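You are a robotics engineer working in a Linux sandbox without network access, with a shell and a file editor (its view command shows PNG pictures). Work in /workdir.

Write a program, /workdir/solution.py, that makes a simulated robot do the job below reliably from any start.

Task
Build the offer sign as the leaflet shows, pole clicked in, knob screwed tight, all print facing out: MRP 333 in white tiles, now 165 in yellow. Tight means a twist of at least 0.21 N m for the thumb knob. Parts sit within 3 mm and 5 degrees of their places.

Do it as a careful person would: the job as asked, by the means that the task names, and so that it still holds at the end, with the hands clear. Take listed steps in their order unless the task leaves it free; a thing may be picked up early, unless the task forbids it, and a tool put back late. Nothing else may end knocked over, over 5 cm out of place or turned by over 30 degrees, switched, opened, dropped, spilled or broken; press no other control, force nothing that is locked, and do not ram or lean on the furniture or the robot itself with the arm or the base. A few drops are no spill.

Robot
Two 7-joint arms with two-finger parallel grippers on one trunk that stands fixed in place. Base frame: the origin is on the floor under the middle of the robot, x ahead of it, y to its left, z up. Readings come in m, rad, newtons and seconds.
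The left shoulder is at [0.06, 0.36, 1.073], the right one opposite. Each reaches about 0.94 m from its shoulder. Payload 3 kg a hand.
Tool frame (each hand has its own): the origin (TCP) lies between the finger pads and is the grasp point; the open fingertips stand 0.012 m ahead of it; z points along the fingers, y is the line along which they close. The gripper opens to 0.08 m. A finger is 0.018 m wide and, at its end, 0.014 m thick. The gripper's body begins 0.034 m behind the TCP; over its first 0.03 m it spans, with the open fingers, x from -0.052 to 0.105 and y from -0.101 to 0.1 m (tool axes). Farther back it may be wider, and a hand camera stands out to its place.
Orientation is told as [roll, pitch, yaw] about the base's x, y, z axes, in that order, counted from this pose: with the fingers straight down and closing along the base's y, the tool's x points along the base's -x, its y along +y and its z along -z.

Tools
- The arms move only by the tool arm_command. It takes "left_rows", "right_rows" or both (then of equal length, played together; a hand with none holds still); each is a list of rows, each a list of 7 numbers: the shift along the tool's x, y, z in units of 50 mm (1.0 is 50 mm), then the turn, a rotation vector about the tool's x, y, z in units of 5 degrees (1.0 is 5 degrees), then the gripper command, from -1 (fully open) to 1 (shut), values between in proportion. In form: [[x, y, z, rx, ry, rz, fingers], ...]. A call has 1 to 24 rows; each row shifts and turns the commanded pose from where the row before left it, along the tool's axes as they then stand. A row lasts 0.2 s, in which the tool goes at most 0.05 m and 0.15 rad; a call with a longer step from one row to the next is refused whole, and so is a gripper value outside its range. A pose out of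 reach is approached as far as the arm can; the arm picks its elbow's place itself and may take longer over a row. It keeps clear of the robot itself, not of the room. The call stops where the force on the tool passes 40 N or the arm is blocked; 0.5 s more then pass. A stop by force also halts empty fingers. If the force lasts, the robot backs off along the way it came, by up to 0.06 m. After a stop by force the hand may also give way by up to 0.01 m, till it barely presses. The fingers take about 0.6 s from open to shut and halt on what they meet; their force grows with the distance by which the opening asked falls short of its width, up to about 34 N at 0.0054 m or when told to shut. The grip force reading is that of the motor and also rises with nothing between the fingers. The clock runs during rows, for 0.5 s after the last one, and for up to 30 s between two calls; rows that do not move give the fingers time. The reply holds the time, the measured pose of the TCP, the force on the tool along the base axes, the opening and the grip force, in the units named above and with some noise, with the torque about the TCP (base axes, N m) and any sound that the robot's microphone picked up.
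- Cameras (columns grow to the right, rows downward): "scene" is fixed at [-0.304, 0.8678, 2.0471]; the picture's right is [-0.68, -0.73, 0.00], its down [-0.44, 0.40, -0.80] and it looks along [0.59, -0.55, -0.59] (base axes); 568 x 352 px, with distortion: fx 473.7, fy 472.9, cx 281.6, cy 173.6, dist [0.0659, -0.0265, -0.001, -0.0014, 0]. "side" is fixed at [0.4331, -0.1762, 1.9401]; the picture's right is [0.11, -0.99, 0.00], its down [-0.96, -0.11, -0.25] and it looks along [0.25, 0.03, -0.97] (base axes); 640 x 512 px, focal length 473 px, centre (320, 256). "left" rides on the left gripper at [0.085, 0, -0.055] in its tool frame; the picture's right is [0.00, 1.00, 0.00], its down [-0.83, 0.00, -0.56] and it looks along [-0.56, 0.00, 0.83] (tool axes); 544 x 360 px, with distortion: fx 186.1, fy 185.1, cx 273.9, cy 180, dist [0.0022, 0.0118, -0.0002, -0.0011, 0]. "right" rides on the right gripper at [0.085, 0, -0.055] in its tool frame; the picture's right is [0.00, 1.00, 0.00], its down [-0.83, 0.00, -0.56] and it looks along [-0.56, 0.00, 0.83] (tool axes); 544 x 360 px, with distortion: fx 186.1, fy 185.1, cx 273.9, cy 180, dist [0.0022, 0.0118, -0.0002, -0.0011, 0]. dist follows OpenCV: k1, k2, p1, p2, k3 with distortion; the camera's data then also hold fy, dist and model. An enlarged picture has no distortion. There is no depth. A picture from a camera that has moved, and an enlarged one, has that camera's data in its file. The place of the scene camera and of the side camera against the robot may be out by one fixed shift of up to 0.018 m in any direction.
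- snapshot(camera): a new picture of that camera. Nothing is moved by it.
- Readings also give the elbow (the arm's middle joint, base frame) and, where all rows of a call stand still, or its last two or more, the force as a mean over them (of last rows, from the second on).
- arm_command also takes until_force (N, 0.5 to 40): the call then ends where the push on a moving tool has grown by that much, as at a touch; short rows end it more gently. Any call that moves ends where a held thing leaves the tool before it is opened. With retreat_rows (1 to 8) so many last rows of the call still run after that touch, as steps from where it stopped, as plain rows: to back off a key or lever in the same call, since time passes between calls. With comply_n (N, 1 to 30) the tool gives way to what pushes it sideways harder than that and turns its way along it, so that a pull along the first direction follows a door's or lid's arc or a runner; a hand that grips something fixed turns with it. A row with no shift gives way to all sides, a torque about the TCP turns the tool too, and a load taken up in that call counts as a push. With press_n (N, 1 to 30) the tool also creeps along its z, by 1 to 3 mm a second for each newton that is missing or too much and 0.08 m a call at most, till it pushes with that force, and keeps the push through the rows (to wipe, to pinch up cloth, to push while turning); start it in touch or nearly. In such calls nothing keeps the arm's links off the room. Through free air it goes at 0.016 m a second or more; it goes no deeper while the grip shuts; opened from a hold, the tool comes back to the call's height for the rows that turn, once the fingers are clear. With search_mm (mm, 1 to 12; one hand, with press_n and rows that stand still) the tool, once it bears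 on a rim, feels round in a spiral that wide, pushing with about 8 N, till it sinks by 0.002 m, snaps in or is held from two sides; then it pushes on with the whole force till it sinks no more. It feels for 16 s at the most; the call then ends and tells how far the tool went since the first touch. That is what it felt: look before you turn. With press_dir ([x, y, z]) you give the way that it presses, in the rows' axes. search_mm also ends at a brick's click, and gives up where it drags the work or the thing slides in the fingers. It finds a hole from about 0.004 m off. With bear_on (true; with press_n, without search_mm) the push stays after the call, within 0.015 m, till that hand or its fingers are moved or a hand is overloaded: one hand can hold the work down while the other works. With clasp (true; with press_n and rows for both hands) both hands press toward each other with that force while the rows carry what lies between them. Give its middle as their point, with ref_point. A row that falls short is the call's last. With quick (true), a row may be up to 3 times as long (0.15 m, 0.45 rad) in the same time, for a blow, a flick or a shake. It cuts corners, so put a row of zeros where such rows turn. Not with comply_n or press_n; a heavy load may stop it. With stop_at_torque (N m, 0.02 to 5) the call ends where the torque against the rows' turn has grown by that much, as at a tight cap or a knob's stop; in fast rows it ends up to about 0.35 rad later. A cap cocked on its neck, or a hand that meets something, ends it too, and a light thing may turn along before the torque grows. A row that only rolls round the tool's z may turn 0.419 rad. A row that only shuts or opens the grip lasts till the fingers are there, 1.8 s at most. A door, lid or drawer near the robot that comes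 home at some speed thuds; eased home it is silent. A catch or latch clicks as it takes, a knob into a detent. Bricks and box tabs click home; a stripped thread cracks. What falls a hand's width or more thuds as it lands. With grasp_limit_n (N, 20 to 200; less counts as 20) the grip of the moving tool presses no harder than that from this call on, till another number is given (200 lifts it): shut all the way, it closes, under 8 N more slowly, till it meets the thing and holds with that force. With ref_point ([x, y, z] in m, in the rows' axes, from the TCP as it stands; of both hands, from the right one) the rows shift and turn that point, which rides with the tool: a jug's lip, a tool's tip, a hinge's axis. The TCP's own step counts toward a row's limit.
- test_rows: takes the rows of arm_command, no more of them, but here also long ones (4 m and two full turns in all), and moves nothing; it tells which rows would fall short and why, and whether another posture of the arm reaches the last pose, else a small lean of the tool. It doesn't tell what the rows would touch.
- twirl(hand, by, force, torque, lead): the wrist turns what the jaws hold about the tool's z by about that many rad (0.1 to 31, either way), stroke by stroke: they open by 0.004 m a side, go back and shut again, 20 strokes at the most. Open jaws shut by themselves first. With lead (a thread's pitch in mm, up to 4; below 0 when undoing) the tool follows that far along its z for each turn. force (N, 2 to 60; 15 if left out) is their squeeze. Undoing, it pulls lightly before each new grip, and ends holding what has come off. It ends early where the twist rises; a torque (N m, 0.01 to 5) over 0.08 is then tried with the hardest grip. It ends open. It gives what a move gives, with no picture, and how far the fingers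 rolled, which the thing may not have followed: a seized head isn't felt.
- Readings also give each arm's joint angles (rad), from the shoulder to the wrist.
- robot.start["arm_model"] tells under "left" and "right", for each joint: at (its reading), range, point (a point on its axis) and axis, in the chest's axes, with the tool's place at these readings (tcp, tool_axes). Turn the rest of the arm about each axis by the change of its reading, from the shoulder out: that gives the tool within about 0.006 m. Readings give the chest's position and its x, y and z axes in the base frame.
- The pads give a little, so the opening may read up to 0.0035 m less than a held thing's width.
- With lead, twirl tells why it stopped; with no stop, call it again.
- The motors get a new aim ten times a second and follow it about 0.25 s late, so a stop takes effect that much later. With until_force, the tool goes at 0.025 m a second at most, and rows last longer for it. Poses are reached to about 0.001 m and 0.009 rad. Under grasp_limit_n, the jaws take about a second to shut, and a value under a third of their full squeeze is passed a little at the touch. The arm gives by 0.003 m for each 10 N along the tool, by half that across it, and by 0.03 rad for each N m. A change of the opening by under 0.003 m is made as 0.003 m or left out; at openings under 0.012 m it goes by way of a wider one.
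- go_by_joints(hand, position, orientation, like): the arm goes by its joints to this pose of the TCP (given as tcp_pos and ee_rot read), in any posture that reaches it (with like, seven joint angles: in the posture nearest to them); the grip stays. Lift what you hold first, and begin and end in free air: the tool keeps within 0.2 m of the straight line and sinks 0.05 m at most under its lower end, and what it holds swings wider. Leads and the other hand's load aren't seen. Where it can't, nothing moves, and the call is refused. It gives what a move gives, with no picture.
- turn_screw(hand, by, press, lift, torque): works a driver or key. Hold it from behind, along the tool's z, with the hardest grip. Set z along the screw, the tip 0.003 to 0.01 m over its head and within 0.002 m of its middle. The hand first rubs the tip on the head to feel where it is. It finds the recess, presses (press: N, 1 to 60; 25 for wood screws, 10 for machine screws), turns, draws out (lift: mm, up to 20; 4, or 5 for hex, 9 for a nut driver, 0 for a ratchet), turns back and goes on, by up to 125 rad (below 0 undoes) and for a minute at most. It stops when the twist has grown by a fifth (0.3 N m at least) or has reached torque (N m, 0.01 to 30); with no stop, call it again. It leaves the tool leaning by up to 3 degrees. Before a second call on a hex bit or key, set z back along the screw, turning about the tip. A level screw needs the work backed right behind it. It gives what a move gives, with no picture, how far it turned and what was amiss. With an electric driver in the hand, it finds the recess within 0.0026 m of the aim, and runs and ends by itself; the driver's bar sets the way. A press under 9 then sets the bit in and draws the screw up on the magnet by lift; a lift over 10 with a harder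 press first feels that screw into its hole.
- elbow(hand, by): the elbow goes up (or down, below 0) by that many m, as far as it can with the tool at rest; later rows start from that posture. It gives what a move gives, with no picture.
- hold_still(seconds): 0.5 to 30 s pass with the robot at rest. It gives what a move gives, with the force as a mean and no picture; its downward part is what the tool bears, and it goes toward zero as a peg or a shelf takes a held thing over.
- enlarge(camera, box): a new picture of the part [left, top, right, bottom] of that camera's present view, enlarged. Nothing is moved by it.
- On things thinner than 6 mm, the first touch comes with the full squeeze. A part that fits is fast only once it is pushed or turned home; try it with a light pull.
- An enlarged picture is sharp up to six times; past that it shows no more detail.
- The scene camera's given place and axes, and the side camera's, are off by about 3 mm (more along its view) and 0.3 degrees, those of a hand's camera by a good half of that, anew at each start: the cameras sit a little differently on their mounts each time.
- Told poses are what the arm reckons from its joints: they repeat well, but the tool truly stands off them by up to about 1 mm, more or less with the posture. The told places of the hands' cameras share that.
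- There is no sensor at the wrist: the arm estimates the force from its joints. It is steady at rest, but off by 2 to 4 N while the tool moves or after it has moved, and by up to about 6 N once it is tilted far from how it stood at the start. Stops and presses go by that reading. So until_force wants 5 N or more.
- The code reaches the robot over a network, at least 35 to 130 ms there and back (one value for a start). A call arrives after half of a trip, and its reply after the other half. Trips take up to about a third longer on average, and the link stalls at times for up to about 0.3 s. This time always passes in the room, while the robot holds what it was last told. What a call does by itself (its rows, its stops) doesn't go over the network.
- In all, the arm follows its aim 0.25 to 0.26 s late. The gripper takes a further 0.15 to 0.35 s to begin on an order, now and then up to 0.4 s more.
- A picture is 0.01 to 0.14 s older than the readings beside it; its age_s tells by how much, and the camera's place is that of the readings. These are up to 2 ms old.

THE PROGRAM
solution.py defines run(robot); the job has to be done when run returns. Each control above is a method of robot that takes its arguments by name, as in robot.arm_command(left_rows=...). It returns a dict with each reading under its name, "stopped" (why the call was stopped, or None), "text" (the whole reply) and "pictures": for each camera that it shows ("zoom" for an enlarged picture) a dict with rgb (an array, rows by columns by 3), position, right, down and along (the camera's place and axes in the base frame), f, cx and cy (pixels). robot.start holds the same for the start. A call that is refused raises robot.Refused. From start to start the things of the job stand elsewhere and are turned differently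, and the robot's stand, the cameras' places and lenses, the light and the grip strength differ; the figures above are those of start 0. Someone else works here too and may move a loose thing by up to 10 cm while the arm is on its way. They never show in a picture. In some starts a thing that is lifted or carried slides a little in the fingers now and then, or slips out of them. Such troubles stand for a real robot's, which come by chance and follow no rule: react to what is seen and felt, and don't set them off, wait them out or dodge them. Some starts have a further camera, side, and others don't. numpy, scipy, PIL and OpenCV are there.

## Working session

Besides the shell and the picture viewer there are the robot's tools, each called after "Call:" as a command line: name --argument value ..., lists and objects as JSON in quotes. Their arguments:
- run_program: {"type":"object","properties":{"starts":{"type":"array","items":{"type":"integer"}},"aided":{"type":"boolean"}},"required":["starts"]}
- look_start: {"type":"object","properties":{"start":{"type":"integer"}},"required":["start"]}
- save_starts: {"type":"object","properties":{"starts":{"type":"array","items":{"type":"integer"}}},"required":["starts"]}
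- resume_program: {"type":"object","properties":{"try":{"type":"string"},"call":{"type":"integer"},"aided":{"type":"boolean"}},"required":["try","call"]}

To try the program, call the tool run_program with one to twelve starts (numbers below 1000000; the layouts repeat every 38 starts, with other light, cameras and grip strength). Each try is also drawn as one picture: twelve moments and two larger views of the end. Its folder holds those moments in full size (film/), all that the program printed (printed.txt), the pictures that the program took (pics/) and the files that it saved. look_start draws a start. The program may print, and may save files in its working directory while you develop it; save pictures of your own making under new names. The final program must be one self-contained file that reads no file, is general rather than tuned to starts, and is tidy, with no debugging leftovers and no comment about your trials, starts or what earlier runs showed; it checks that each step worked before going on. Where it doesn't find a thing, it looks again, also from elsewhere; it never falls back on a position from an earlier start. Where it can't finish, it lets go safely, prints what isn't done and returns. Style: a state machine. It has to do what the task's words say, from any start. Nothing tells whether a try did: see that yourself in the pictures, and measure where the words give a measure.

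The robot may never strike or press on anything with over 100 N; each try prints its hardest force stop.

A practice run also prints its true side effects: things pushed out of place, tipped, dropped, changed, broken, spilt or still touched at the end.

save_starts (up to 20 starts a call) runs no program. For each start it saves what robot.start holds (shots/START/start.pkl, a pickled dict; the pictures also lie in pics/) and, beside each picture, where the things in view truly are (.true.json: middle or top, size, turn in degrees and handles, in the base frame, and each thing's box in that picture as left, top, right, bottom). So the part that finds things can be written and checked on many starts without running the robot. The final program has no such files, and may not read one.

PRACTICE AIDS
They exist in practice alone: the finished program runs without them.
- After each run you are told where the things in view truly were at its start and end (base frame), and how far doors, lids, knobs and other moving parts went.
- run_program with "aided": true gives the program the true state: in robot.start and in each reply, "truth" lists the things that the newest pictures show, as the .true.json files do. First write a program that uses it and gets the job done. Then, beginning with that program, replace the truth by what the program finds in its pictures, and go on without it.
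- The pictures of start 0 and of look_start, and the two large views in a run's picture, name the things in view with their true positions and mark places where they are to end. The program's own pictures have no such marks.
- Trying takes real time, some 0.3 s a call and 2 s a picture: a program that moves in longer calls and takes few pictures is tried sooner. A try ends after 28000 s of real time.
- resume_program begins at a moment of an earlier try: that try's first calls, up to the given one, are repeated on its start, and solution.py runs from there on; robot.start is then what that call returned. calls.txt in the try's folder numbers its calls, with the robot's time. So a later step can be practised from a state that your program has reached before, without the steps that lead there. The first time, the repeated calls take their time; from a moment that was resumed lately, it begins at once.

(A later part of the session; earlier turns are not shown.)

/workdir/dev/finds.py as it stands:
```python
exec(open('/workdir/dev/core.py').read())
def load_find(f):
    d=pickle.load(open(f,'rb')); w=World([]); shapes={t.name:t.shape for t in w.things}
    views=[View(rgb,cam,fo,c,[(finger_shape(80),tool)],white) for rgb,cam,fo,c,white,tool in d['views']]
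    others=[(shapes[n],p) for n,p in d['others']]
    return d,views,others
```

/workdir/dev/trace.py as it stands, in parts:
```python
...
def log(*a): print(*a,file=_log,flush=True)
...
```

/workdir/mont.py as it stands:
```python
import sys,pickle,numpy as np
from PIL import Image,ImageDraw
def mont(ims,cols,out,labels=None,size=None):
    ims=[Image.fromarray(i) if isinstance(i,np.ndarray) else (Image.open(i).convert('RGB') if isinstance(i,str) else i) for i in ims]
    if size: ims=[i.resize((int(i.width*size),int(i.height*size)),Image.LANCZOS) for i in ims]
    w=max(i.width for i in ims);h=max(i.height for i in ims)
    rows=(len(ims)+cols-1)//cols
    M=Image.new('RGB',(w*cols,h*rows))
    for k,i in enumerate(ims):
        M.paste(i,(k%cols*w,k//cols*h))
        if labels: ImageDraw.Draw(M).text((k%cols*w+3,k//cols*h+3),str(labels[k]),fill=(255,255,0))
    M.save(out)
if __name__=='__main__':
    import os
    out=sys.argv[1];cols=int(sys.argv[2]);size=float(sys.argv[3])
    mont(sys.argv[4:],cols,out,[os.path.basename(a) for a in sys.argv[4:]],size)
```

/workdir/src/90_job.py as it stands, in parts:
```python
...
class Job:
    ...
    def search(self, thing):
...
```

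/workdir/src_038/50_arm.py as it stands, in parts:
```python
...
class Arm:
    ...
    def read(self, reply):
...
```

```bash
cd /workdir && grep -H "search_mm" runs/0{2,3}*_start*/log.txt | cut -c1-420 | sed 's/"[a-z]* joints allow[^"]*",//' | head -30; ls runs | grep -E "^(029|037)"; cat runs/037*/log.txt | cut -c1-200 | tail -40
```

```text
runs/029_start0/log.txt:      press 9 {'search_mm': 4} [ 8.7 -3.3 -0.4] [ 'the right tool went since the first touch: [0.0088, -0.0032, -0.0002]']
runs/029_start2/log.txt:      press 9 {'search_mm': 4} [-0.5  3.4 -1. ] [ 'the right tool went since the first touch: [-0.0001, 0.003, -0.0009]']
runs/029_start2/log.txt:      press 9 {'search_mm': 4} [  4.7   2.6 -19.6] [ 'the right tool went since the first touch: [0.0048, 0.0032, -0.006]', 'stopped in row 10 (right hand): it sank and bears again, or is held from two sides; the commanded pose is now the measured one']
runs/029_start2/log.txt:      press 9 {'search_mm': 4} [ 3.4  1.  -6.3] [ 'the right tool went since the first touch: [0.0037, 0.0011, -0.0061]', 'stopped in row 10 (right hand): it sank and bears again, or is held from two sides; the commanded pose is now the measured one']
runs/029_start2/log.txt:      press 9 {'search_mm': 4} [  3.9   3.4 -10.3] [ 'the right tool went since the first touch: [0.0041, 0.0036, -0.0102]', 'stopped in row 10 (right hand): it sank and bears again, or is held from two sides; the commanded pose is now the measured one']
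runs/029_start2/log.txt:      press 9 {'search_mm': 4} [ 3.2  2.8 -7.6] [ 'the right tool went since the first touch: [0.003, 0.0027, -0.0077]', 'stopped in row 10 (right hand): it sank and bears again, or is held from two sides; the commanded pose is now the measured one']
runs/029_start2/log.txt:      press 9 {'search_mm': 4} [ 2.1  2.4 -7.5] [ 'the right tool went since the first touch: [0.0023, 0.0024, -0.0074]', 'stopped in row 10 (right hand): it sank and bears again, or is held from two sides; the commanded pose is now the measured one']
runs/029_start2/log.txt:      press 9 {'search_mm': 4} [ 2.1  2.3 -5.9] [ 'the right tool went since the first touch: [0.0021, 0.0021, -0.0059]', 'stopped in row 10 (right hand): it sank and bears again, or is held from two sides; the commanded pose is now the measured one']
runs/029_start2/log.txt:      press 9 {'search_mm': 4} [ 1.1  2.3 -9.1] [ 'the right tool went since the first touch: [0.001, 0.0025, -0.0088]', 'stopped in row 10 (right hand): it sank and bears again, or is held from two sides; the commanded pose is now the measured one']
runs/029_start2/log.txt:      press 9 {'search_mm': 4} [  1.4   1.4 -11.1] [ 'the right tool went since the first touch: [0.0017, 0.0016, -0.0109]', 'stopped in row 10 (right hand): it sank and bears again, or is held from two sides; the commanded pose is now the measured one']
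runs/029_start2/log.txt:      press 9 {'search_mm': 4} [ -1.9  -0.5 -13.8] [ 'the left tool went since the first touch: [-0.0019, -0.0004, -0.0006]']
runs/029_start2/log.txt:      press 9 {'search_mm': 4} [-0.6  4.2 -5.6] [ 'the right tool went since the first touch: [-0.0006, 0.0038, -0.0055]']
runs/029_start2/log.txt:      press 9 {'search_mm': 4} [ 4.1  3.1 -2. ] [ 'the right tool went since the first touch: [0.0047, 0.0033, -0.0019]']
runs/029_start2/log.txt:      press 9 {'search_mm': 4} [ 2.5  7.5 -1.1] [ 'the right tool went since the first touch: [0.0026, 0.008, -0.001]']
runs/029_start2/log.txt:      press 9 {'search_mm': 4} [  4.6 -11.1  -3.1] [ 'the right tool went since the first touch: [0.0045, -0.0113, -0.0036]']
runs/029_start2/log.txt:      press 9 {'search_mm': 4} [-2.8  1.5 -3.4] [ 'the right tool went since the first touch: [-0.0031, 0.0018, -0.0031]']
runs/029_start2/log.txt:      press 9 {'search_mm': 4} [-2.6  3.3 -2.3] [ 'the right tool went since the first touch: [-0.0027, 0.0033, -0.0017]']
runs/029_start2/log.txt:      press 9 {'search_mm': 4} [-0.4  0.2  0.1] ['right hand out of reach, approached as far as the arm can: row 10 (row 10: the arm is stretched; short by 0.0 m and 0.0 rad)',  'the right tool went since the first touch: [0.0008, -0.0002, 0.0]']
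runs/029_start2/log.txt:      press 9 {'search_mm': 4} [ 4.4 -0.3 -1.6] ['right hand out of reach, approached as far as the arm can: row 10 (row 10: the arm is stretched; short by 0.0 m and 0.0 rad)',  'the right tool went since the first touch: [0.0043, 0.0003, -0.0016]']
runs/029_start37/log.txt:      press 9 {'search_mm': 4} [  2.1   0.6 -43.2] [ 'the right tool went since the first touch: [0.0012, 0.001, -0.0414]', 'stopped in row 10 (right hand): it sank and bears again, or is held from two sides; the commanded pose is now the measured one']
runs/033_start13/log.txt:      press 9 {'search_mm': 4} [ -1.   -2.2 -44. ] [ 'the right tool went since the first touch: [-0.0008, -0.0024, -0.044]', 'stopped in row 10 (right hand): it sank and bears again, or is held from two sides; the commanded pose is now the measured one']
runs/038_start160/log.txt:      press 9 {'search_mm': 4} [  2.7  -1.5 -44.2] [ 'the right tool went since the first touch: [0.0032, -0.0018, -0.044]', 'stopped in row 10 (right hand): it sank and bears again, or is held from two sides; the commanded pose is now the measured one']
029_start0
029_start1
029_start2
029_start37
037_start121
#215 0s/271s approach right knob  lean 20 cost 1.26 -> frame
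      o001 fit knob 0.76 moved [-0.5 -0.3  0.1] 0.0deg  err [-0.2 -0.2  0.1] h20 tilt0 
      o002 fit knob 0.77 moved [-0.1  0.1  0.1] 0.0deg  err [-0.3 -0.2  0.2] h20 tilt0 
#222 434s/278s grasp 
      gap 26.9
#230 441s/284s carry 
#233 450s/295s align 
      o003 fit frame 0.46 moved [ 1.5 -1.4  0.5] 0.6deg  err [ 1.  -0.4  1.1] h-0 tilt1 
      o004 side 0.55 bias [ 0.3 -0.1  1.8] span 333 slant 72 yaw -64
      o005 stud 0.53 [ 0.4  0.6 -0.8]
      o006 held knob 2 0.67/0.67/0.50 moved [-1.  -0.3  0.6] 0.4deg  err [ 0.8 -0.9  0.6] h20 tilt0
       right arm_command #249 ['stopped in row 4 (right hand): touch; the commanded pose now'] [-1.4, 1.6, 0.2] 0.0269
X off (4, 0) real [ 3.9 -0. ] after [ 6.2 -1.6] touch True h 7.9 f [ 0.2 -0.7 -0.5] knob-pole [  7.  -1. 102.] pole [725.  36. 979.] tilt 0/0 | pull False h 12.8 [ 1.8 -1.7 -3.8]
       right arm_command #253 ['stopped in row 4 (right hand): touch; the commanded pose now'] [-1.2, 1.6, 1.4] 0.0269
X off (0, 4) real [0.  4.1] after [1.9 2.8] touch True h 7.8 f [ 0.7  1.1 -0.3] knob-pole [  2.   3. 102.] pole [725.  37. 979.] tilt 0/0 | pull False h 12.6 [ 1.7 -1.7 -3.2]
       right arm_command #260 ['stopped in row 4 (right hand): touch; the commanded pose now'] [1.0, 1.8, 1.6] 0.0265
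       right arm_command #262 ['stopped in row 2 (right hand): touch; the commanded pose now'] [1.5, 1.8, 2.3] 0.0265
X off (-4, 0) real [-3.9 -0.3] after [-1.3 -0.3] touch True h 6.9 f [ 1.1 -0.6  0.9] knob-pole [  0.   0. 100.] pole [725.  36. 979.] tilt 0/0 | pull True h 6.9 [ 1.6 -0.6  1.6]
   knob-pole [  0.   0. 100.] pole [725.  36. 979.] tilt 0/0
       right arm_command #264 ['stopped in row 2 (right hand): touch; the commanded pose now'] [4.8, 5.6, 2.0] 0.0265
#264 478s/330s insert 
       right arm_command #265 ['stopped in row 2 (right hand): touch; the commanded pose now'] [1.5, 3.1, 2.3] 0.0265
      height 6.8 [1.5 3.1 2.3]
#265 479s/333s release 
#267 482s/335s tighten 
      o007 fit frame 0.53 moved [-0.8  0.9 -0.6] 0.3deg  err [0.5 1.2 0.5] h-0 tilt1 
      o008 fit knob 0.65 moved [0.6 0.4 3. ] 0.0deg  err [0.6 0.9 0.4] h-2 tilt0 
       left twirl #276 ['fingers rolled: 18.326'] [1.0, -0.7, -0.9] 0.0429
       left twirl #277 ['fingers rolled: 15.708'] [0.1, 0.5, -2.1] 0.0417
       left twirl #278 ['fingers rolled: 3.648', 'stopped: the twist at the wrist rose to the torque asked for'] [-1.0, 0.8, 0.1] 0.0417
       left twirl #279 ['fingers rolled: 0.017', 'stopped: the twist at the wrist rose to the torque asked for'] [1.3, 0.0, 0.9] 0.0417
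       left twirl #280 ['fingers rolled: 0.017', 'stopped: the twist at the wrist rose to the torque asked for'] [0.6, 0.1, 0.9] 0.0417
#282 688s/576s verify 
      o009 fit frame 0.74 moved [-1.6 -1.  -0.2] 1.8deg  err [-0.   0.1 -0.7] h0 tilt0 
      o010 fit knob 0.75 moved [-0.4  0.6  1.2] 0.7deg  err [0.3 0.5 0.4] h24 tilt0 
      misfit 0.7 1.2 0.7
```

```bash
cd /workdir && for s in 156 165 173 176 177 170 163; do echo == $s; awk '/approach .* knob/{p=1} /approach .* yellow/{p=0} p' runs/038_start$s/log.txt | cut -c1-150 | grep -E "fit frame|stud|held knob|height|stopped in|fit knob" | sed 's/arm_command//; s/; the commanded pose now//; s/stopped in //' | head -14; done
```

```text
== 156
      o041 fit knob 0.67 moved [-0.4 -1.5  0. ] 0.0deg  err [-0.2 -0.9 -0.2] h-2 tilt0 
      o042 fit knob 0.74 moved [-0.2  0.1  0. ] 0.0deg  err [-0.4 -0.8 -0.2] h-2 tilt0 
      o043 fit frame 0.40 moved [ 0.7 -0.2 -0. ] 1.0deg  err [ 0.4 -1.1  0.4] h-0 tilt1 
      o045 stud 0.48 [ 0.3  0.3 -0.1]
      o046 held knob 2 0.57/0.58/0.48 moved [-1.1 -0.   0.1] 0.4deg  err [-0.2 -1.9  0.1] h-1 tilt1
       right  #178 ['row 4 (right hand): touch'] [5.3, 1.0, 3.2] 0.0264
       right  #185 ['row 4 (right hand): touch'] [1.0, -1.8, 2.5] 0.0264
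       right  #192 ['row 4 (right hand): touch'] [1.9, -4.8, 2.1] 0.0264
       right  #195 ['row 4 (right hand): touch'] [-0.7, -3.8, 2.1] 0.0264
       right  #198 ['row 4 (right hand): touch'] [-2.4, -5.1, 2.1] 0.0264
       right  #199 ['row 6 (right hand): touch'] [-1.2, -3.9, 1.6] 0.0264
      height 5.9 [-1.2 -3.9  1.6]
      o047 fit frame 0.41 moved [ 1.8 -0.1 -0.2] 0.6deg  err [ 1.5 -1.   0.2] h0 tilt1 
      o048 fit knob 0.61 moved [0.9 1.1 2.2] 0.0deg  err [ 0.7 -0.6 -0.6] h0 tilt0 
== 165
      o032 fit knob 0.64 moved [ 0.1  0.1 -0. ] 0.0deg  err [0.6 1.  0.1] h-141 tilt0 
      o033 fit knob 0.62 moved [-0.1  0.1  0. ] 0.0deg  err [0.6 1.1 0.1] h-141 tilt0 
      o034 fit frame 0.55 moved [ 1.6 -0.5 -0.3] 1.0deg  err [0.7 1.1 0.3] h-0 tilt1 
      o036 stud 0.50 [ 0.7  0.1 -0.4]
      o037 held knob 2 0.58/0.58/0.49 moved [ 0.  -0.2 -1.1] 0.5deg  err [ 0.6  0.9 -0.4] h-141 tilt0
       right  #161 ['row 4 (right hand): touch'] [0.1, 0.8, -0.1] 0.0266
       right  #168 ['row 4 (right hand): touch'] [-0.4, 0.6, 0.8] 0.0265
       right  #169 ['row 6 (right hand): touch'] [-0.2, -0.1, 1.0] 0.0265
      height 5.6 [-0.2 -0.1  1. ]
      o038 fit frame 0.60 moved [ 0.4 -2.   0.1] 0.9deg  err [0.7 0.1 0.5] h-0 tilt1 
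      o039 fit knob 0.71 moved [0.8 0.  3. ] 0.0deg  err [0.1 0.4 0.3] h-179 tilt0 
      o040 fit frame 0.54 moved [-0.7  1.3 -0.4] 0.7deg  err [ 1.1  1.5 -0.9] h-0 tilt0 
      o041 fit knob 0.68 moved [ 0.4 -0.2  0.5] 0.4deg  err [-0.3  1.   0.2] h-156 tilt0 
== 173
      o034 fit knob 0.64 moved [ 0.  -0.   0.4] 0.0deg  err [-0.  -0.7  0.2] h-75 tilt0 
      o035 fit knob 0.61 moved [ 0.  -0.1  0.2] 0.0deg  err [-0.  -0.8  0.3] h-75 tilt0 
      o036 fit frame 0.45 moved [ 0.  -1.  -0.4] 0.7deg  err [ 0.5 -1.7  0.8] h0 tilt1 
      o038 stud 0.44 [ 0.3 -0.2 -0.6]
      o039 held knob 2 0.69/0.70/0.74 moved [-0.5 -0.8  0.6] 0.3deg  err [ 0.4 -0.8  1.3] h-75 tilt0
       right  #157 ['row 4 (right hand): touch'] [-4.0, -0.7, 2.5] 0.0266
       right  #158 ['row 5 (right hand): touch'] [-3.3, -0.7, 1.0] 0.0266
      height 7.5 [-3.3 -0.7  1. ]
      o040 fit frame 0.41 moved [-0.   0.2 -0.1] 0.1deg  err [-0.2 -0.7  0.6] h0 tilt1 
      o041 fit knob 0.63 moved [0.6 0.3 3.2] 0.0deg  err [ 0.2 -0.9  0.6] h-105 tilt0 
      o042 fit frame 0.64 moved [-0.3  0.   0.8] 0.7deg  err [ 0.5 -0.6  0.4] h-0 tilt0 
      o043 fit knob 0.65 moved [0.3 0.3 0.3] 0.3deg  err [ 0.5 -0.9  1.1] h-77 tilt0 
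== 176
      o030 fit knob 0.67 moved [0.4 0.3 0. ] 0.0deg  err [ 1.1 -0.1 -0.4] h91 tilt0 
      o031 fit knob 0.66 moved [0.3 0.2 0.1] 0.0deg  err [ 1.4  0.2 -0.3] h91 tilt0 
      o032 fit frame 0.60 moved [ 1.4 -1.  -0.5] 1.2deg  err [1.2 0.9 0.2] h-0 tilt1 
      o034 stud 0.52 [ 0.4 -0.1 -0.2]
      o035 held knob 2 0.64/0.64/0.58 moved [ 0.2 -1.3  0.9] 0.3deg  err [ 1.5 -0.3  0.6] h90 tilt0
       right  #145 ['row 5 (right hand): touch'] [-2.1, 0.5, -0.3] 0.0266
       right  #146 ['row 5 (right hand): touch'] [-0.4, -0.3, 0.7] 0.0266
      height 6.8 [-0.4 -0.3  0.7]
      o036 fit frame 0.50 moved [-1.1  0.   0.5] 0.7deg  err [0.5 0.9 0.6] h0 tilt1 
      o037 fit knob 0.70 moved [ 0.8 -0.1  3.3] 0.0deg  err [1.1 0.6 0.8] h16 tilt0 
      o038 fit frame 0.71 moved [-0.8  0.8  0.2] 0.7deg  err [ 0.8  0.7 -0.2] h0 tilt0 
      o039 fit knob 0.72 moved [0.4 0.2 0.7] 0.3deg  err [0.9 1.4 1.1] h44 tilt0 
== 177
      o032 fit knob 0.79 moved [-0.3 -0.2 -0.1] 0.0deg  err [-0.1 -0.6 -0. ] h-130 tilt0 
      o033 fit knob 0.65 moved [0.2 0.2 0.1] 0.0deg  err [ 0.1 -0.4  0.1] h-130 tilt0 
      o034 fit frame 0.47 moved [ 0.1  1.3 -1.3] 0.8deg  err [ 0.2 -0.8  0.1] h1 tilt1 
      o036 stud 0.54 [ 0.3  0.5 -0.6]
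      o037 held knob 2 0.67/0.67/0.57 moved [ 0.1 -0.1 -0.2] 0.3deg  err [-0.6 -0.1 -0.3] h-130 tilt0
       right  #169 ['row 5 (right hand): touch'] [-1.4, -0.3, 1.5] 0.0267
       right  #176 ['row 4 (right hand): touch'] [3.6, -1.2, 1.7] 0.0267
       right  #183 ['row 4 (right hand): touch'] [-0.3, 0.9, 2.5] 0.0267
       right  #190 ['row 3 (right hand): touch'] [-1.5, 2.0, 2.6] 0.0267
       right  #197 ['row 4 (right hand): touch'] [-1.5, -0.3, 0.7] 0.0267
       right  #200 ['row 4 (right hand): touch'] [0.3, 0.1, 1.4] 0.0267
   SETBACK the knob did not catch on the stud 
      o038 fit frame 0.54 moved [ 0.4  0.4 -1.4] 1.0deg  err [ 0.2  0.1 -0. ] h1 tilt1 
      o040 stud 0.51 [ 0.5  0.1 -0.5]
== 170
      o035 fit knob 0.78 moved [0.  0.5 0.6] 0.0deg  err [0.5 0.2 0.5] h-97 tilt0 
      o036 fit knob 0.81 moved [-0.3 -0.1  0.1] 0.0deg  err [0.2 0.1 0.6] h-97 tilt0 
      o037 fit frame 0.57 moved [0.6 0.6 0.3] 1.0deg  err [0.5 0.6 0.8] h0 tilt1 
      o039 stud 0.47 [ 0.5 -0.2 -0.5]
      o040 held knob 2 0.66/0.66/0.48 moved [-0.6 -0.6 -0.4] 0.1deg  err [0.5 1.4 0.5] h-97 tilt0
       right  #170 ['row 4 (right hand): touch'] [-1.4, -2.0, 0.1] 0.0268
       right  #177 ['row 4 (right hand): touch'] [1.1, 1.4, 0.3] 0.0268
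       right  #184 ['row 4 (right hand): touch'] [2.3, 1.6, -0.4] 0.0268
       right  #191 ['row 5 (right hand): touch'] [3.7, 2.7, 1.1] 0.0268
       right  #198 ['row 4 (right hand): touch'] [-2.3, -3.7, -0.1] 0.0265
       right  #205 ['row 4 (right hand): touch'] [1.3, 1.2, -0.1] 0.0265
   SETBACK the knob did not catch on the stud 
      o041 fit frame 0.48 moved [ 2.3 -0.4 -0.4] 0.6deg  err [1.4 2.1 0.2] h-0 tilt1 
      o043 stud 0.44 [ 0.3  0.5 -0.2]
== 163
      o042 fit knob 0.73 moved [-0.1 -0.1 -0.1] 0.0deg  err [-0.1  0.6 -0.6] h65 tilt0 
      o043 fit knob 0.69 moved [0.4 0.1 0. ] 0.0deg  err [ 0.3  0.7 -0.6] h65 tilt0 
      o044 fit frame 0.62 moved [ 0.5 -0.8 -0.2] 0.6deg  err [-0.2 -0.2  0.2] h1 tilt1 
      o046 stud 0.54 [ 0.5  0.2 -0.6]
      o047 held knob 2 0.66/0.66/0.50 moved [-0.3 -0.8  0.6] 0.6deg  err [ 0.9 -0.5  0.3] h64 tilt0
       right  #208 ['row 4 (right hand): touch'] [-1.4, -1.3, 3.0] 0.0269
       right  #217 ['row 4 (right hand): touch'] [0.0, -0.4, 2.0] 0.0265
       right  #224 ['row 4 (right hand): touch'] [-0.5, -0.7, 2.6] 0.0265
       right  #227 ['row 4 (right hand): touch'] [-1.5, -2.7, 1.3] 0.0265
       right  #234 ['row 4 (right hand): touch'] [-2.2, -1.5, 0.8] 0.0265
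       right  #241 ['row 3 (right hand): touch'] [0.5, -0.4, -0.5] 0.0265
   SETBACK the knob did not catch on the stud 
      o048 fit frame 0.50 moved [ 1.9 -0.7 -0.3] 0.8deg  err [-0.3  0.1  0.1] h-0 tilt1 
      o050 stud 0.49 [0.5 0.6 0.8]
```

```bash
cd /workdir && python3 - <<'E'
import glob,re
for f in sorted(glob.glob('runs/03[1-6]_start*/log.txt')):
    L=open(f).read().split('\n'); on=False
    for i,l in enumerate(L):
        if 'approach' in l: on='knob' in l and '-> frame' in l
        if on and l.strip().startswith('height'):
            nxt=[x for x in L[i+1:i+8] if 'fit knob' in x or 'SETBACK' in x][:1]
            prev=[x for x in L[i-8:i] if 'held knob' in x or 'fit frame' in x or 'stud' in x]
            e=[re.search(r'(err \[.*?\]|stud.*)',x).group(1) for x in prev if re.search(r'(err \[.*?\]|stud.*)',x)]
            print(f[5:-8],l.strip(),e,re.sub(r'\s+',' ',nxt[0])[6:60] if nxt else '')
E
grep -n "KNOB_LOOSE\|KNOB_GRASP" src/*.py | head
```

```text
031_start0 height 5.6 [1.5 0.6 3. ] ['err [0.4 1.1 1.5]', 'err [-0.2  0.8  1.1]'] fit knob 0.76 moved [0.6 0.1 3.3] 0.0deg err [-0.1 -0.
031_start1 height 7.1 [ 4.   2.1 -0.1] ['err [-1.  -0.9  0. ]', 'err [-0.9 -1.   0.4]'] fit knob 0.79 moved [ 0.5 -0. 3.1] 0.0deg err [-0.9 0.
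031_start10 height 6.2 [4.2 0.9 0.3] ['err [ 0.4 -1.8  0.4]', 'err [ 1.3 -0.6  0.4]'] fit knob 0.63 moved [ 0.9 -0. 2.6] 0.0deg err [ 0.5 -0
031_start14 height 5.6 [0.7 0.4 2.4] ['err [-1.1  1.3  1.4]', 'err [-0.9  0.5  1.2]'] fit knob 0.71 moved [ 0.9 -0.3 2.8] 0.0deg err [-0.4 -
031_start2 height 6.5 [-1.4  0.3  2.6] ['err [-0.1 -0.3  0.2]', 'err [-0.3 -0.1 -0. ]'] fit knob 0.66 moved [0.7 0.2 3.1] 0.0deg err [ 1. -0.1
031_start33 height 7.1 [ 0.3 -0.5  1.2] ['err [ 0.5  0.  -0.5]', 'err [ 0.9  1.1 -0.5]'] fit knob 0.59 moved [ 0.5 -0.1 3.3] 0.0deg err [ 0.4 0
032_start41 height 6.1 [1.8 0.5 6.4] ['err [0.3 0.2 0.5]', 'err [-0.8 -0.5 -0.4]'] fit knob 0.72 moved [ 0.5 -0.2 3.3] 0.0deg err [-0.1 0
032_start43 height 5.5 [-0.1 -0.7  0.6] ['err [ 0.5 -0.1  0.8]', 'err [0.5 0.6 0.6]'] fit knob 0.67 moved [ 0.7 -0.2 3.2] 0.0deg err [-0.1 -
032_start44 height 5.6 [-2.5 -0.1  6.6] ['err [ 0.6 -0.6  0.9]', 'err [1.  0.  0.6]'] fit knob 0.64 moved [ 0.7 -0.1 2.7] 0.0deg err [ 0. -0
032_start45 height 6.4 [ 2.1 -2.7  0. ] ['err [-1.1 -0.2 -0.4]', 'err [-1.2 -0.1 -0.6]'] fit knob 0.74 moved [0.6 0.2 3.2] 0.0deg err [0.7 0.2 
032_start50 height 5.6 [3.2 1.4 4.9] ['err [-0.8 -0.3  0.8]', 'err [0.1 0.3 0.9]'] fit knob 0.69 moved [0.6 0.6 3.1] 0.0deg err [-0.1 -1.
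032_start54 height 7.6 [ 0.6  1.8 -2. ] ['err [-0.7 -1.7 -0.5]', 'err [-0.7 -0.8 -0.8]'] fit knob 0.70 moved [1. 0.8 2.1] 0.0deg err [-0.2 -0.3
032_start61 height 5.7 [ 1.9 -1.4  3.5] ['err [0.3 0.1 1.2]', 'err [0.2 0.1 0.6]'] fit knob 0.71 moved [ 0.7 -0.2 3.4] 0.0deg err [ 1. -0
032_start66 height 6.3 [-1.6  0.2  1.4] ['err [0.3 0.9 0.4]', 'err [-0.1  0.9  0.4]'] fit knob 0.71 moved [0.5 0.1 3.1] 0.0deg err [-1.3 1.3
032_start69 height 7.7 [ 0.8 -1.4 -0.1] ['err [ 0.9 -0.8  0.8]', 'err [ 0.9 -0.5  1.5]'] fit knob 0.67 moved [0.9 1.3 2.9] 0.0deg err [ 1.2 -0.
033_start13 height 5.5 [-1.8 -0.3  4.3] ['err [1.1 0.5 0.8]', 'err [ 0.4  0.5 -0.2]'] fit knob 0.61 moved [0.7 0. 3.3] 0.0deg err [ 1.4 -0.1
033_start19 height 6.9 [ 0.4  1.3 -0.3] ['err [ 0.7  1.1 -0.2]', 'err [ 1.   2.2 -0.5]'] fit knob 0.55 moved [ 0.6 -0.1 3.2] 0.0deg err [0.7 0.
033_start21 height 8.6 [-0.1 -0.3 -1.5] ['err [ 1.   1.5 -0.9]', 'err [ 0.4  2.3 -0.3]'] fit knob 0.68 moved [0.5 0. 3.5] 0.0deg err [-0.5 -0.2
033_start24 height 5.9 [4.3 1.9 1.3] ['err [-0.4  1.1  0.5]', 'err [ 0.2  0.6 -0.2]'] fit knob 0.69 moved [ 0.8 -0. 2.6] 0.0deg err [-0.3 -1
033_start6 height 5.5 [ 1.4 -0.1  2.7] ['err [0.2 0.4 0.5]', 'err [-0.4  0.6  0.3]'] fit knob 0.65 moved [ 0.9 -0.3 2.3] 0.0deg err [ 1. -0
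033_start7 height 6.3 [0.5 1.8 1.7] ['err [-0.1  0.2  0.3]', 'err [0.6 1.2 0.6]'] fit knob 0.54 moved [0.9 0.3 3.1] 0.0deg err [0.2 0.7 
034_start81 height 5.3 [1.2 0.4 2.3] ['err [0.6 0.6 0.6]', 'err [1.2 0.8 0.4]'] fit knob 0.58 moved [ 0.6 -0.9 3.1] 0.0deg err [ 0.8 0
034_start87 height 7.3 [-0.4  2.5  0.2] ['err [ 0.7 -1.5 -0.4]', 'err [ 0.   0.7 -1.1]'] fit knob 0.11 moved [-1.1 0.3 3.8] 0.0deg err [14.4 32
034_start88 height 6.2 [ 0.  -0.5  2.8] ['err [0.6 0.2 0.4]', 'err [0.6 1.  1. ]'] fit knob 0.75 moved [0.6 0.4 3. ] 0.0deg err [ 0.4 -0.
034_start90 height 6.4 [1.  0.  1.6] ['err [-0.4  1.1  1.2]', 'err [-0.1  0.6  0.6]'] fit knob 0.67 moved [ 1. -0. 2.8] 0.0deg err [ 0.8 -1.
034_start95 height 6.5 [-0.6 -1.9  1. ] ['err [ 0.5  1.  -0.1]', 'err [-0.4  0.5 -0.8]'] fit knob 0.68 moved [0.6 0.2 2.9] 0.0deg err [0. 0.2 1
034_start96 height 6.8 [0.8 1.4 2.7] ['err [-0.1  0.2 -0.6]', 'err [-0.5  1.1  0.3]'] fit knob 0.65 moved [ 0.6 -0. 3.5] 0.0deg err [-0.4 0.
034_start99 height 5.3 [-0.2  0.9  2.6] ['err [ 0.4 -0.1  0.5]', 'err [1.  0.3 0.2]'] fit knob 0.77 moved [ 0.5 -0.2 3.3] 0.0deg err [0.5 0.
035_start87 height 5.9 [0.5 1.4 5. ] ['err [ 0.7 -1.6 -0.5]', 'stud 0.52 [ 0.7  0.6 -0.4]', 'err [-0.4 -0.5 -1.1]'] fit knob 0.64 moved [ 0.6 -0.1 3.6] 0.0deg err [-0.2 -
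036_start114 height 7.0 [2.6 0.9 0.9] ['err [ 0.3 -0.9  0.7]', 'stud 0.50 [ 0.3 -0.4  0.5]', 'err [-0.2  0.4  0.7]'] fit knob 0.71 moved [ 0.8 -0.6 2.9] 0.0deg err [ 0.5 -
036_start117 height 5.9 [-0.6 -0.7  4.1] ['err [-0.7  1.9  0.8]', 'stud 0.60 [ 0.3  0.2 -0.1]', 'err [-0.5  3.1  1.2]'] fit knob 0.67 moved [0.7 0. 2.8] 0.0deg err [ 1. -0.6 
036_start121 height 7.8 [-1.4  1.1 -1.5] ['err [ 0.8 -0.5  0.9]', 'stud 0.54 [0.8 0.4 0.3]', 'err [ 0.4 -0.5  0.6]'] fit knob 0.10 moved [ 0.8 0.3 -0.2] 0.0deg err [-264. 
036_start123 height 4.7 [-0.3 -0.2  6.8] ['err [-0.7 -0.2  0.8]', 'stud 0.51 [0.4 0.7 1.2]', 'err [-1.2 -0.1  0.3]'] fit knob 0.75 moved [1.1 0.5 2. ] 0.0deg err [-0.5 -0.
036_start132 height 6.8 [-0.7 -0.6  0.7] ['err [0.2 0.7 0.5]', 'stud 0.49 [ 0.2  0.1 -0.2]', 'err [0.4 0.9 0.8]'] fit knob 0.71 moved [ 0.9 -0.4 2.5] 0.0deg err [-0.2 -
036_start139 height 7.3 [-0.2 -4.   0. ] ['err [0.  0.  1.1]', 'stud 0.53 [0.9 0.9 0.3]', 'err [-0.   0.3  0.6]'] fit knob 0.65 moved [0.7 0. 2.9] 0.0deg err [0.2 0.2 0
src/65_grips.py:8:KNOB_GRASP, KNOB_LOOSE = 21.0, 6.0
src/65_grips.py:43:    above = [((0, 0, KNOB_GRASP), lean, 0, 0.0) for lean in (0, 10, 20, 27, 34, 40)]
src/67_plans.py:235:    pose = shift(*knob[:3, 3]) @ at((0, 0, KNOB_LOOSE + KNOB_GRASP)) @ DOWN
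src/90_job.py:302:            arm.creep(((KNOB_LOOSE - 4) * MM - self.height()) * EZ, 7, stride=0.0025)
src/90_job.py:368:        knob.offset = raised(seat.offsets[0], KNOB_LOOSE * MM / 2)
src/90_job.py:370:        stand = nudged(stand, carry(knob.pose, (0, 0, KNOB_GRASP * MM)) - stand[:3, 3])
```

```bash
cd /workdir && awk '/approach .* frame/{p=1} p' runs/038_start174/log.txt | cut -c1-200 | head -60; cat src/43_fallen.py
```

```text
#96 176s/505s approach right frame  lean 17 cost 1.26 -> pole
      o026 fit frame 0.63 moved [-2.6 -1.  -0.8] 0.3deg  err [-2.2 -1.   0.1] h0 tilt0 
      o027 fit frame 0.52 moved [0.1 0.2 0.3] 0.2deg  err [-2.1 -0.8  0.3] h0 tilt0 
#105 195s/518s grasp 
      gap 23.6
#113 204s/528s carry 
      way [[537, 114, 130], [480, 111, 184], [398, 6, 305], [311, 103, 247]]
       right arm_command #114 ['stopped in row 3 (right hand): the held thing left the tool;'] [-0.1, -1.9, -0.5] 0.0
      go failed right [ 732.5   22.7 1123.3] miss [   8.  -168.6  -63.2] 0.7deg spare 44 twist 102 swing [ -0.1 -17.    0. ] q [0.04, 0.39, 0.33, 1.67, -0.3, 0.83, -2.65]
   SETBACK the right arm was stopped: stopped in row 3 (right hand): the held thing left the tool; the commanded pose is now the measured one 
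#114 208s/537s recover 
#116 211s/539s search frame
      o028 fit frame 0.13 moved [ 1.2 -4.5  2.7] 2.6deg  err [-104.   161.5   62.2] h-7 tilt7 FAILED
      o029 tum01 far 3 0.16 0.16 0.16 0.12 at [ 802.6 -146.1  928.4] y [-0.6 -0.   0.8] z [-0.8 -0.  -0.6]  err [ -3.4  -3.1 -14.6] h-3 tilt7 38s
      look_round False 0.08 
      o030 find frame 0.09 [808.1 -127.9 884.0] h2.4 t0.0  err [-28.6  13.8   1.5] h-4 tilt7 6s
      o031 find frame 0.13 [704.7 -190.7 888.0] h176.9 t0.0  err [-70.6 -49.4   5.5] h171 tilt7 3s
      o032 tum02 far 3 0.13 0.13 0.17 0.10 at [ 791.8 -138.2  939.4] y [ 0.6 -0.2 -0.8] z [-0.8 -0.  -0.6]  err [-14.2   4.8  -3.6] h170 tilt7 34s
      look_round False 0.13 
      o033 tum03 far 3 0.11 0.11 0.12 0.12 at [ 788.5 -145.2  946. ] y [ 0.5  0.2 -0.9] z [-0.9 -0.1 -0.5]  err [-17.5  -2.2   3. ] h-173 tilt7 33s
      look_round False 0.10 
      o034 tum04 far 3 0.07 0.06 0.05 0.05 at [ 755.8 -323.   979.8] y [ 0.6 -0.6 -0.5] z [-0.7 -0.1 -0.7]  err [ -50.2 -180.    36.8] h150 tilt7 32s
      look_round False 0.04 
      o035 tum05 far 3 0.11 0.11 0.08 0.08 at [473.8 362.  917.9] y [ 0.4 -0.2  0.9] z [ 0.9  0.  -0.4]  err [-332.2  505.   -25.1] h169 tilt7 33s
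      look_round False 0.06 
      o036 tum06 far 3 0.10 0.10 0.10 0.09 at [502.9 524.9 931.5] y [1.  0.1 0. ] z [ 0.  -0.2 -1. ]  err [-303.1  667.9  -11.5] h176 tilt7 35s
      look_round False 0.07 
      o037 find frame 0.15 [698.5 -98.9 884.0] h-175.8 t0.0  err [-76.8  46.3   1.5] h178 tilt7 6s
      o038 find frame 0.13 [706.7 -192.0 888.0] h179.9 t0.0  err [-68.5 -49.    5.5] h174 tilt7 4s
      o039 find frame 0.09 [737.5 -325.1 884.0] h-74.4 t0.0  err [ -76.7 -152.5    1.5] h-80 tilt7 5s
      o040 find frame 0.05 [626.0 -215.5 884.0] h150.1 t0.0  err [-153.3  -87.9    1.5] h144 tilt7 4s
      o041 find frame 0.09 [688.2 4.5 884.0] h-175.4 t0.0  err [-87.2 150.    1.5] h179 tilt7 5s
      find frame nothing
      o042 find frame 0.10 [688.6 -167.2 884.0] h169.4 t0.0  err [-87.1 -29.9   1.5] h163 tilt7 3s
      o043 find frame 0.09 [709.1 -261.5 884.0] h-172.1 t0.0  err [ -66.5 -114.3    1.5] h-178 tilt7 6s
      o044 find frame 0.05 [707.8 -368.5 884.0] h-95.1 t0.0  err [ -95.5 -194.9    1.5] h-101 tilt7 4s
      o045 find frame 0.12 [688.8 -0.8 884.0] h-175.9 t0.0  err [-86.5 144.4   1.5] h178 tilt7 5s
      o046 find frame 0.08 [735.6 -56.7 876.0] h-107.2 t0.0  err [-61.4 115.7  -6.5] h-113 tilt7 3s
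      o047 find frame 0.06 [653.8 -664.4 876.0] h-158.1 t0.0  err [-123.7 -510.    -6.5] h-164 tilt7 4s
      o048 find frame 0.05 [633.6 -614.2 876.0] h176.2 t0.0  err [-141.7 -473.2   -6.5] h170 tilt7 3s
      find frame nothing
      find frame nothing
      find frame nothing
      find frame nothing
      o049 find frame 0.07 [689.9 -64.8 884.0] h-174.8 t0.0  err [-85.5  81.    1.5] h179 tilt7 7s
      o050 find frame 0.05 [649.1 -709.8 876.0] h-163.3 t0.0  err [-127.4 -558.    -6.5] h-169 tilt7 3s
      o051 find frame 0.09 [646.4 -698.3 876.0] h178.7 t0.0  err [-128.8 -556.    -6.5] h173 tilt7 3s
      find frame nothing
      find frame nothing
      find frame nothing
      find frame nothing
#217 615s/1091s give_up 
#217 615s/1091s finish 


# ---------------------------------------------------------------------------
# A part that has fallen may lie in any attitude.  It is sought in several views at once.
# ---------------------------------------------------------------------------

LEVELS = (TABLE_TOP, HOLDER_TOP, FOOT_TOP)
# Where the print is on the front of a card: half its width, its lower end and its upper end, in mm.
PRINTS = {WHITE_TILE: (7, 19, 39), YELLOW_TILE: (12, 21, 56), PLATE: (46, 26, 34), DISC: (30, 25, 85)}


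def relief(bodies, spots):
    """The height of the table, or of what stands on it, at each of the spots."""
    feet = np.c_[spots, np.full(len(spots), TABLE_TOP)]
    return TABLE_TOP + 0.25 * np.max([shape.cover(pose, feet + 0.25 * EZ, feet) * (shape is not STATION)
                                      for shape, pose in bodies], axis=0)


def colour_support(shape, view, points):
    """How much the picture has any of the shape's colours at the points."""
    row, column, inside = view.cells(points)
    return np.max([view.colour_map(colour) for colour in shape.skin], axis=0)[row, column] * inside


@lru_cache(maxsize=None)
def aspects(shape):
    """Some of a shape's edge points, ways to look at it, and for each way the points that it does not hide itself."""
    some = thinned(np.arange(len(shape.points)), 160 if shape is FRAME else 60)
    ways = unit(np.random.default_rng(0).normal(size=(400, 3)))
    eyes = shape.middle + 0.35 * ways
    return some, ways, np.array([~shape.hides(np.eye(4), eye, shape.outline(np.eye(4), eye, some)[0]) for eye in eyes])


def glance(shape, poses, views, blur):
    """Quick scores for a stack of poses: edges within blur, and the shape's colours within them but not beyond."""
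    (some, ways, bare), edges, colours, count = aspects(shape), 0.0, 0.0, 0.0
    middles = poses[:, :3, :3] @ shape.middle + poses[:, :3, 3]
    for view in views:
        points, tangents = shape.outline(poses, view.eye, some)
        normals, weights = view.edge_normals(points, tangents)
        row, column, inside = view.cells(points)
        weights *= bare[np.argmax(((view.eye - middles)[:, None] @ poses[:, :3, :3])[:, 0] @ ways.T, axis=1)]
        shown = inside & (view.project(points)[1] < view.depths[row, column] + 5 * MM + blur)
        tolerance = blur * view.focal / np.median(view.project(middles)[1])
        edges += (view.edge_support(points, normals, tolerance)[0] * weights * shown).sum(axis=1)
        count += (weights * (0.3 + 0.7 * shown)).sum(axis=1) + len(some) / 6
        if shape.skin:
            inward = unit(middles[:, None] - points[:, ::3]) * (2 * MM + blur / 2)
            within, beyond = (colour_support(shape, view, points[:, ::3] + way * inward).mean(axis=1) for way in (1, -1))
            colours += np.maximum(within - 0.7 * beyond, 0)
    return (edges / count + 0.1) * (0.1 + colours / len(views))


def posed(shape, middles, attitudes):
    poses = np.tile(np.eye(4), (len(middles), 1, 1))
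    poses[:, :3, :3], poses[:, :3, 3] = attitudes, middles - attitudes @ shape.middle
    return poses


def scatter(shape, centre, span, views, others, chance):
    """Random poses round a point, upright, on a side or tumbled; more of them where the shape's colours show."""
    hull = ConvexHull(shape.corners)
    first, second, third = np.moveaxis(shape.corners[hull.simplices], 1, 0)
    areas = np.linalg.norm(np.cross(second - first, third - first), axis=1)
    downs = np.vstack([chance.choice(hull.equations[:, :3], 950, p=areas / areas.sum()), np.tile(-EZ, (250, 1))])
    downs = unit(downs + chance.normal(0, 0.02, (1200, 3)))
    rests = Rotation.from_rotvec(unit(np.cross(downs, -EZ)) * np.arccos(-downs[:, 2:]))
    rests = Rotation.from_rotvec(np.outer(chance.uniform(-math.pi, math.pi, 1200), EZ)) * rests
    attitudes = np.vstack([rests.as_matrix(), Rotation.random(1800, chance).as_matrix()])
    heights = chance.exponential(0.04, 3000) * (chance.uniform(size=3000) < 0.2)
    heights -= ((shape.corners - shape.middle) @ attitudes[:, 2].T).min(axis=0)
    spots = centre[:2] + chance.uniform(-span, span, (20000, 2))
    spots = np.c_[spots, np.where(chance.uniform(size=20000) < 0.5, chance.choice(LEVELS, 20000), relief(others, spots))]
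    picks = chance.integers(3000, size=300000)
    middles = chance.choice(spots, len(picks)) + np.outer(heights[picks], EZ)
    odds = chance.uniform(size=len(picks))
    if shape.skin:
        ring = shape.size / 2 * np.array([EX, EY, -EX, -EY, 0 * EZ])
        odds *= 0.05 + np.mean([colour_support(shape, view, middles + ring[:, None]).max(axis=0) for view in views], axis=0)
    best = np.argsort(-odds)[:30000]
    return posed(shape, middles[best], attitudes[picks[best]])


def varied(shape, middles, attitudes, count, blur, chance):
    """So many poses for each one given, of which the first is the same and the last lie about blur away."""
    steps = (chance.normal(0, blur, (count, len(middles), 6)) * np.linspace(0, 1, count)[:, None, None]).reshape(-1, 6)
    turns = Rotation.from_rotvec(steps[:, 3:] / min(shape.size, 0.05)).as_matrix()
    return posed(shape, np.tile(middles, (count, 1)) + steps[:, :3], turns @ np.tile(attitudes, (count, 1, 1)))


def breed(shape, poses, views, others, chance):
    """Varies the best distinct poses in ever smaller steps.  Gives the last ones, the best first, and not all from one spot."""
    for blur, keep in zip(np.array([9, 8, 7, 5, 4, 3, 2, 1.5, 1]) * MM, (600, 400, 300, 200, 150, 100, 70, 50, 40)):
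        scores = np.concatenate([glance(shape, chunk, views, blur) for chunk in np.array_split(poses, 10)])
        poses = poses[np.argsort(-scores)[:12 * keep]]
        middles = poses[:, :3, :3] @ shape.middle + poses[:, :3, 3]
        cells = np.c_[middles, abs(poses[:, :3, 1:3]).reshape(-1, 6) * shape.size] // (3 * blur)
        kept = np.sort(np.unique(cells, axis=0, return_index=True)[1])
        points = np.vstack([shape.middle, shape.corners[thinned(np.arange(len(shape.corners)), 20)]])
        points = points @ np.swapaxes(poses[kept, :3, :3], 1, 2) + poses[kept, None, :3, 3]
        depths = np.min([other.depth(place, points) for other, place in others], axis=0)
        kept = kept[(depths[:, 0] > 0) & (depths.min(axis=1) > -4.5 * MM - blur)]
        crowds = np.tril(np.linalg.norm(middles[kept, None] - middles[kept], axis=2) < 0.025).sum(axis=1)
        kept = np.sort(kept[np.argsort(crowds > keep / 10, kind="stable")[:keep]])
        if blur == MM or not len(kept):
            return poses[kept]
        poses = varied(shape, middles[kept], poses[kept, :3, :3], 24, blur, chance)


def tumble(shape, poses, views, others, chance):
    """The best matches that grow out of the poses.  The edges of the other things do not count."""
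    views, tried, matches = [view.without(others) for view in views], [], []
    for pose in breed(shape, poses, views, others, chance):
        if shape in (POLE, KNOB) and tilt_of(pose) > 10 * DEG:
            pose = pose @ turn(EZ, math.atan2(-pose[2, 0], pose[2, 1]))
        if len(tried) < 9 and all(shape.hull.depth(carry(invert(each) @ pose, shape.corners)).max() > 5 * MM for each in tried):
            tried.append(pose)
            matches.append(fit(shape, oriented(shape, pose, views, others), views, slack(shape, pose), others, tries=4))
    return sorted(matches, key=lambda match: -match.score * glance(shape, match.pose[None], views, 2 * MM)[0])


def slack(shape, pose):
    return freedoms(pose, (2, 2, 2), (4, 4, 0 if shape in (POLE, KNOB) else 4))


def laid_flat(shape, pose):
    """The pose set down squarely on a level top, if it is all but that."""
    axis = pose[:3, np.argmax(abs(pose[2, :3]))]
    flat = turned_about(pose, shape.middle, np.cross(axis * np.sign(axis[2]), EZ))
    flat = raised(flat, min(np.array(LEVELS) - carry(flat, shape.corners)[:, 2].min(), key=abs))
    return flat if np.abs(carry(flat, shape.corners) - carry(pose, shape.corners)).max() < 2.5 * MM else pose


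def ink_on_face(shape, pose, view, others):
    """Points of the card's face that the view shows, and how much each differs from the ground."""
    sight = unit(carry(invert(pose), view.eye) - shape.middle)
    right, _, top = shape.corners.max(axis=0)
    spots = np.array([(x, 0.0, z) for x, z in product(np.arange(-right, right, 1.5 * MM), np.arange(0, top, 1.5 * MM))])
    spots = spots[np.all([shape.depth(np.eye(4), spots + 3 * MM * way) < 0 for way in (EX, EZ, -EX, -EZ)], axis=0)]
    spots = spots + 2 * MM * np.sign(sight[1]) * EY
    spots = spots[view.sees(carry(pose, spots), others) & (abs(sight[1]) > 0.3)]
    if len(spots) < 60:
        return spots[:0], np.zeros(0)
    shade = np.log(view.sample(view.rgb[..., 1], view.project(carry(pose, spots))[0]) + 6.0)
    return spots, ramp(abs(shade - np.median(shade)), 0.35, 0.6)


def oriented(shape, pose, views, others):
    """The pose, turned over or end for end if a card's print or the pole's stud shows that it lies so."""
    if shape is POLE:
        ends = [pose, turned_about(pose, (0, 0, 85 * MM), pose[:3, 0] * math.pi)]
        scores = [fit(STUD, end, views, freedoms(move=(1, 1, 1)), [(POLE, end), *others], tries=2).score for end in ends]
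        return ends[1] if scores[1] > scores[0] + 0.1 else pose
    if shape not in CARDS:
        return pose
    spots, ink = (np.concatenate(column) for column in zip(*(ink_on_face(shape, pose, view, others) for view in views)))
    half, low, high = np.array(PRINTS[shape]) * MM
    flips = [turned_about(np.eye(4), shape.middle, axis * math.pi) for axis in (0 * EZ, EZ, EX, EY)][:2 if shape is DISC else 4]
    scores = []
    for flip in flips:
        x, y, z = carry(flip, spots).T
        scores.append(np.sum((ink - 0.15) * ((y < 0) & (abs(x) < half) & (z > low) & (z < high))))
    return pose @ flips[np.argmax(scores)] if max(scores) > scores[0] + 6 else pose
```

```bash
cd /workdir && python3 mont.py v/m.png 1 1.0 runs/038_start174/o029_tumble_frame.jpg runs/038_start174/o030_find_frame.jpg; cat dev/tumtest.py; cat dev/tumrate.py
```

```text
exec(open('/workdir/dev/finds.py').read())
import sys,time
KEY={'pole':'sign pole','frame':'sign frame','knob':'thumb knob','disc':'offer disc'}
def true_middle(d,others):
    key=KEY.get(d['name'],d['name']).split(); shape={t.name:t.shape for t in World([]).things}[d['name']]
    c=[np.array(t['centre']) for t in d['truth'] if all(k in t['name'] for k in key) and 'centre' in t]
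    c=[x for x in c if all(np.linalg.norm(x-carry(p,s.middle))>.004 for s,p in others if s is shape)]
    return shape,(c[0] if c else None)
if __name__=='__main__':
  for f in sys.argv[1:]:
    d,views,others=load_find(f); shape,c=true_middle(d,others)
    if not d['far'] or c is None or abs(c-d['target'])[:2].max()>.2: continue
    t0=time.time(); ch=np.random.default_rng(1); ms=tumble(shape,scatter(shape,d['target'],.18,views,others,ch),views,others,ch)
    print(f[5:],d['name'],(c/MM).round(0),'off',((c-d['target'])[:2]/MM).round(0),' '.join('%.2f(%.0f)'%(m.score,np.linalg.norm(carry(m.pose,shape.middle)-c)/MM) for m in ms),'%.0fs'%(time.time()-t0),flush=True)
exec(open('/workdir/dev/core.py').read()); use('tumtest')
part=int(sys.argv[1]); seen=set(); jobs=[]
for f in sorted(glob.glob('runs/03[46]_*/tum*.pkl')+glob.glob('runs/033_*/tum0[1-5].pkl')):
    if int(f.split('tum')[1][:-4])>14: continue
    d=pickle.load(open(f,'rb'))
    if not d.get('far'): continue
    try: d,views,others=load_find(f)
    except Exception: continue
    shape,c=true_middle(d,others)
    if c is None or abs(c-d['target'])[:2].max()>.18 or c[2]<.8: continue
    key=(f.split('/')[1],d['name'],*(c//.02))
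    if key in seen: continue
    seen.add(key); jobs.append(f)
out=[]; t0=time.time()
for f in jobs[part::2]:
    d,views,others=load_find(f); shape,c=true_middle(d,others); ch=np.random.default_rng(1)
    ms=tumble(shape,scatter(shape,d['target'],.18,views,others,ch),views,others,ch); tried=[]; res='MISS'
    for m in ms:
        p=carry(m.pose,shape.middle)
        if m.score>.21 and all(np.linalg.norm(p-t)>.03 for t in tried):
            tried.append(p)
            if np.linalg.norm(p-c)<.02: res=str(len(tried)); break
    out.append('%s:%s:%s'%(f.split('/')[1].replace('_start','/'),d['name'][:5],res))
print(' '.join(out),'%.0fs'%(time.time()-t0))
```

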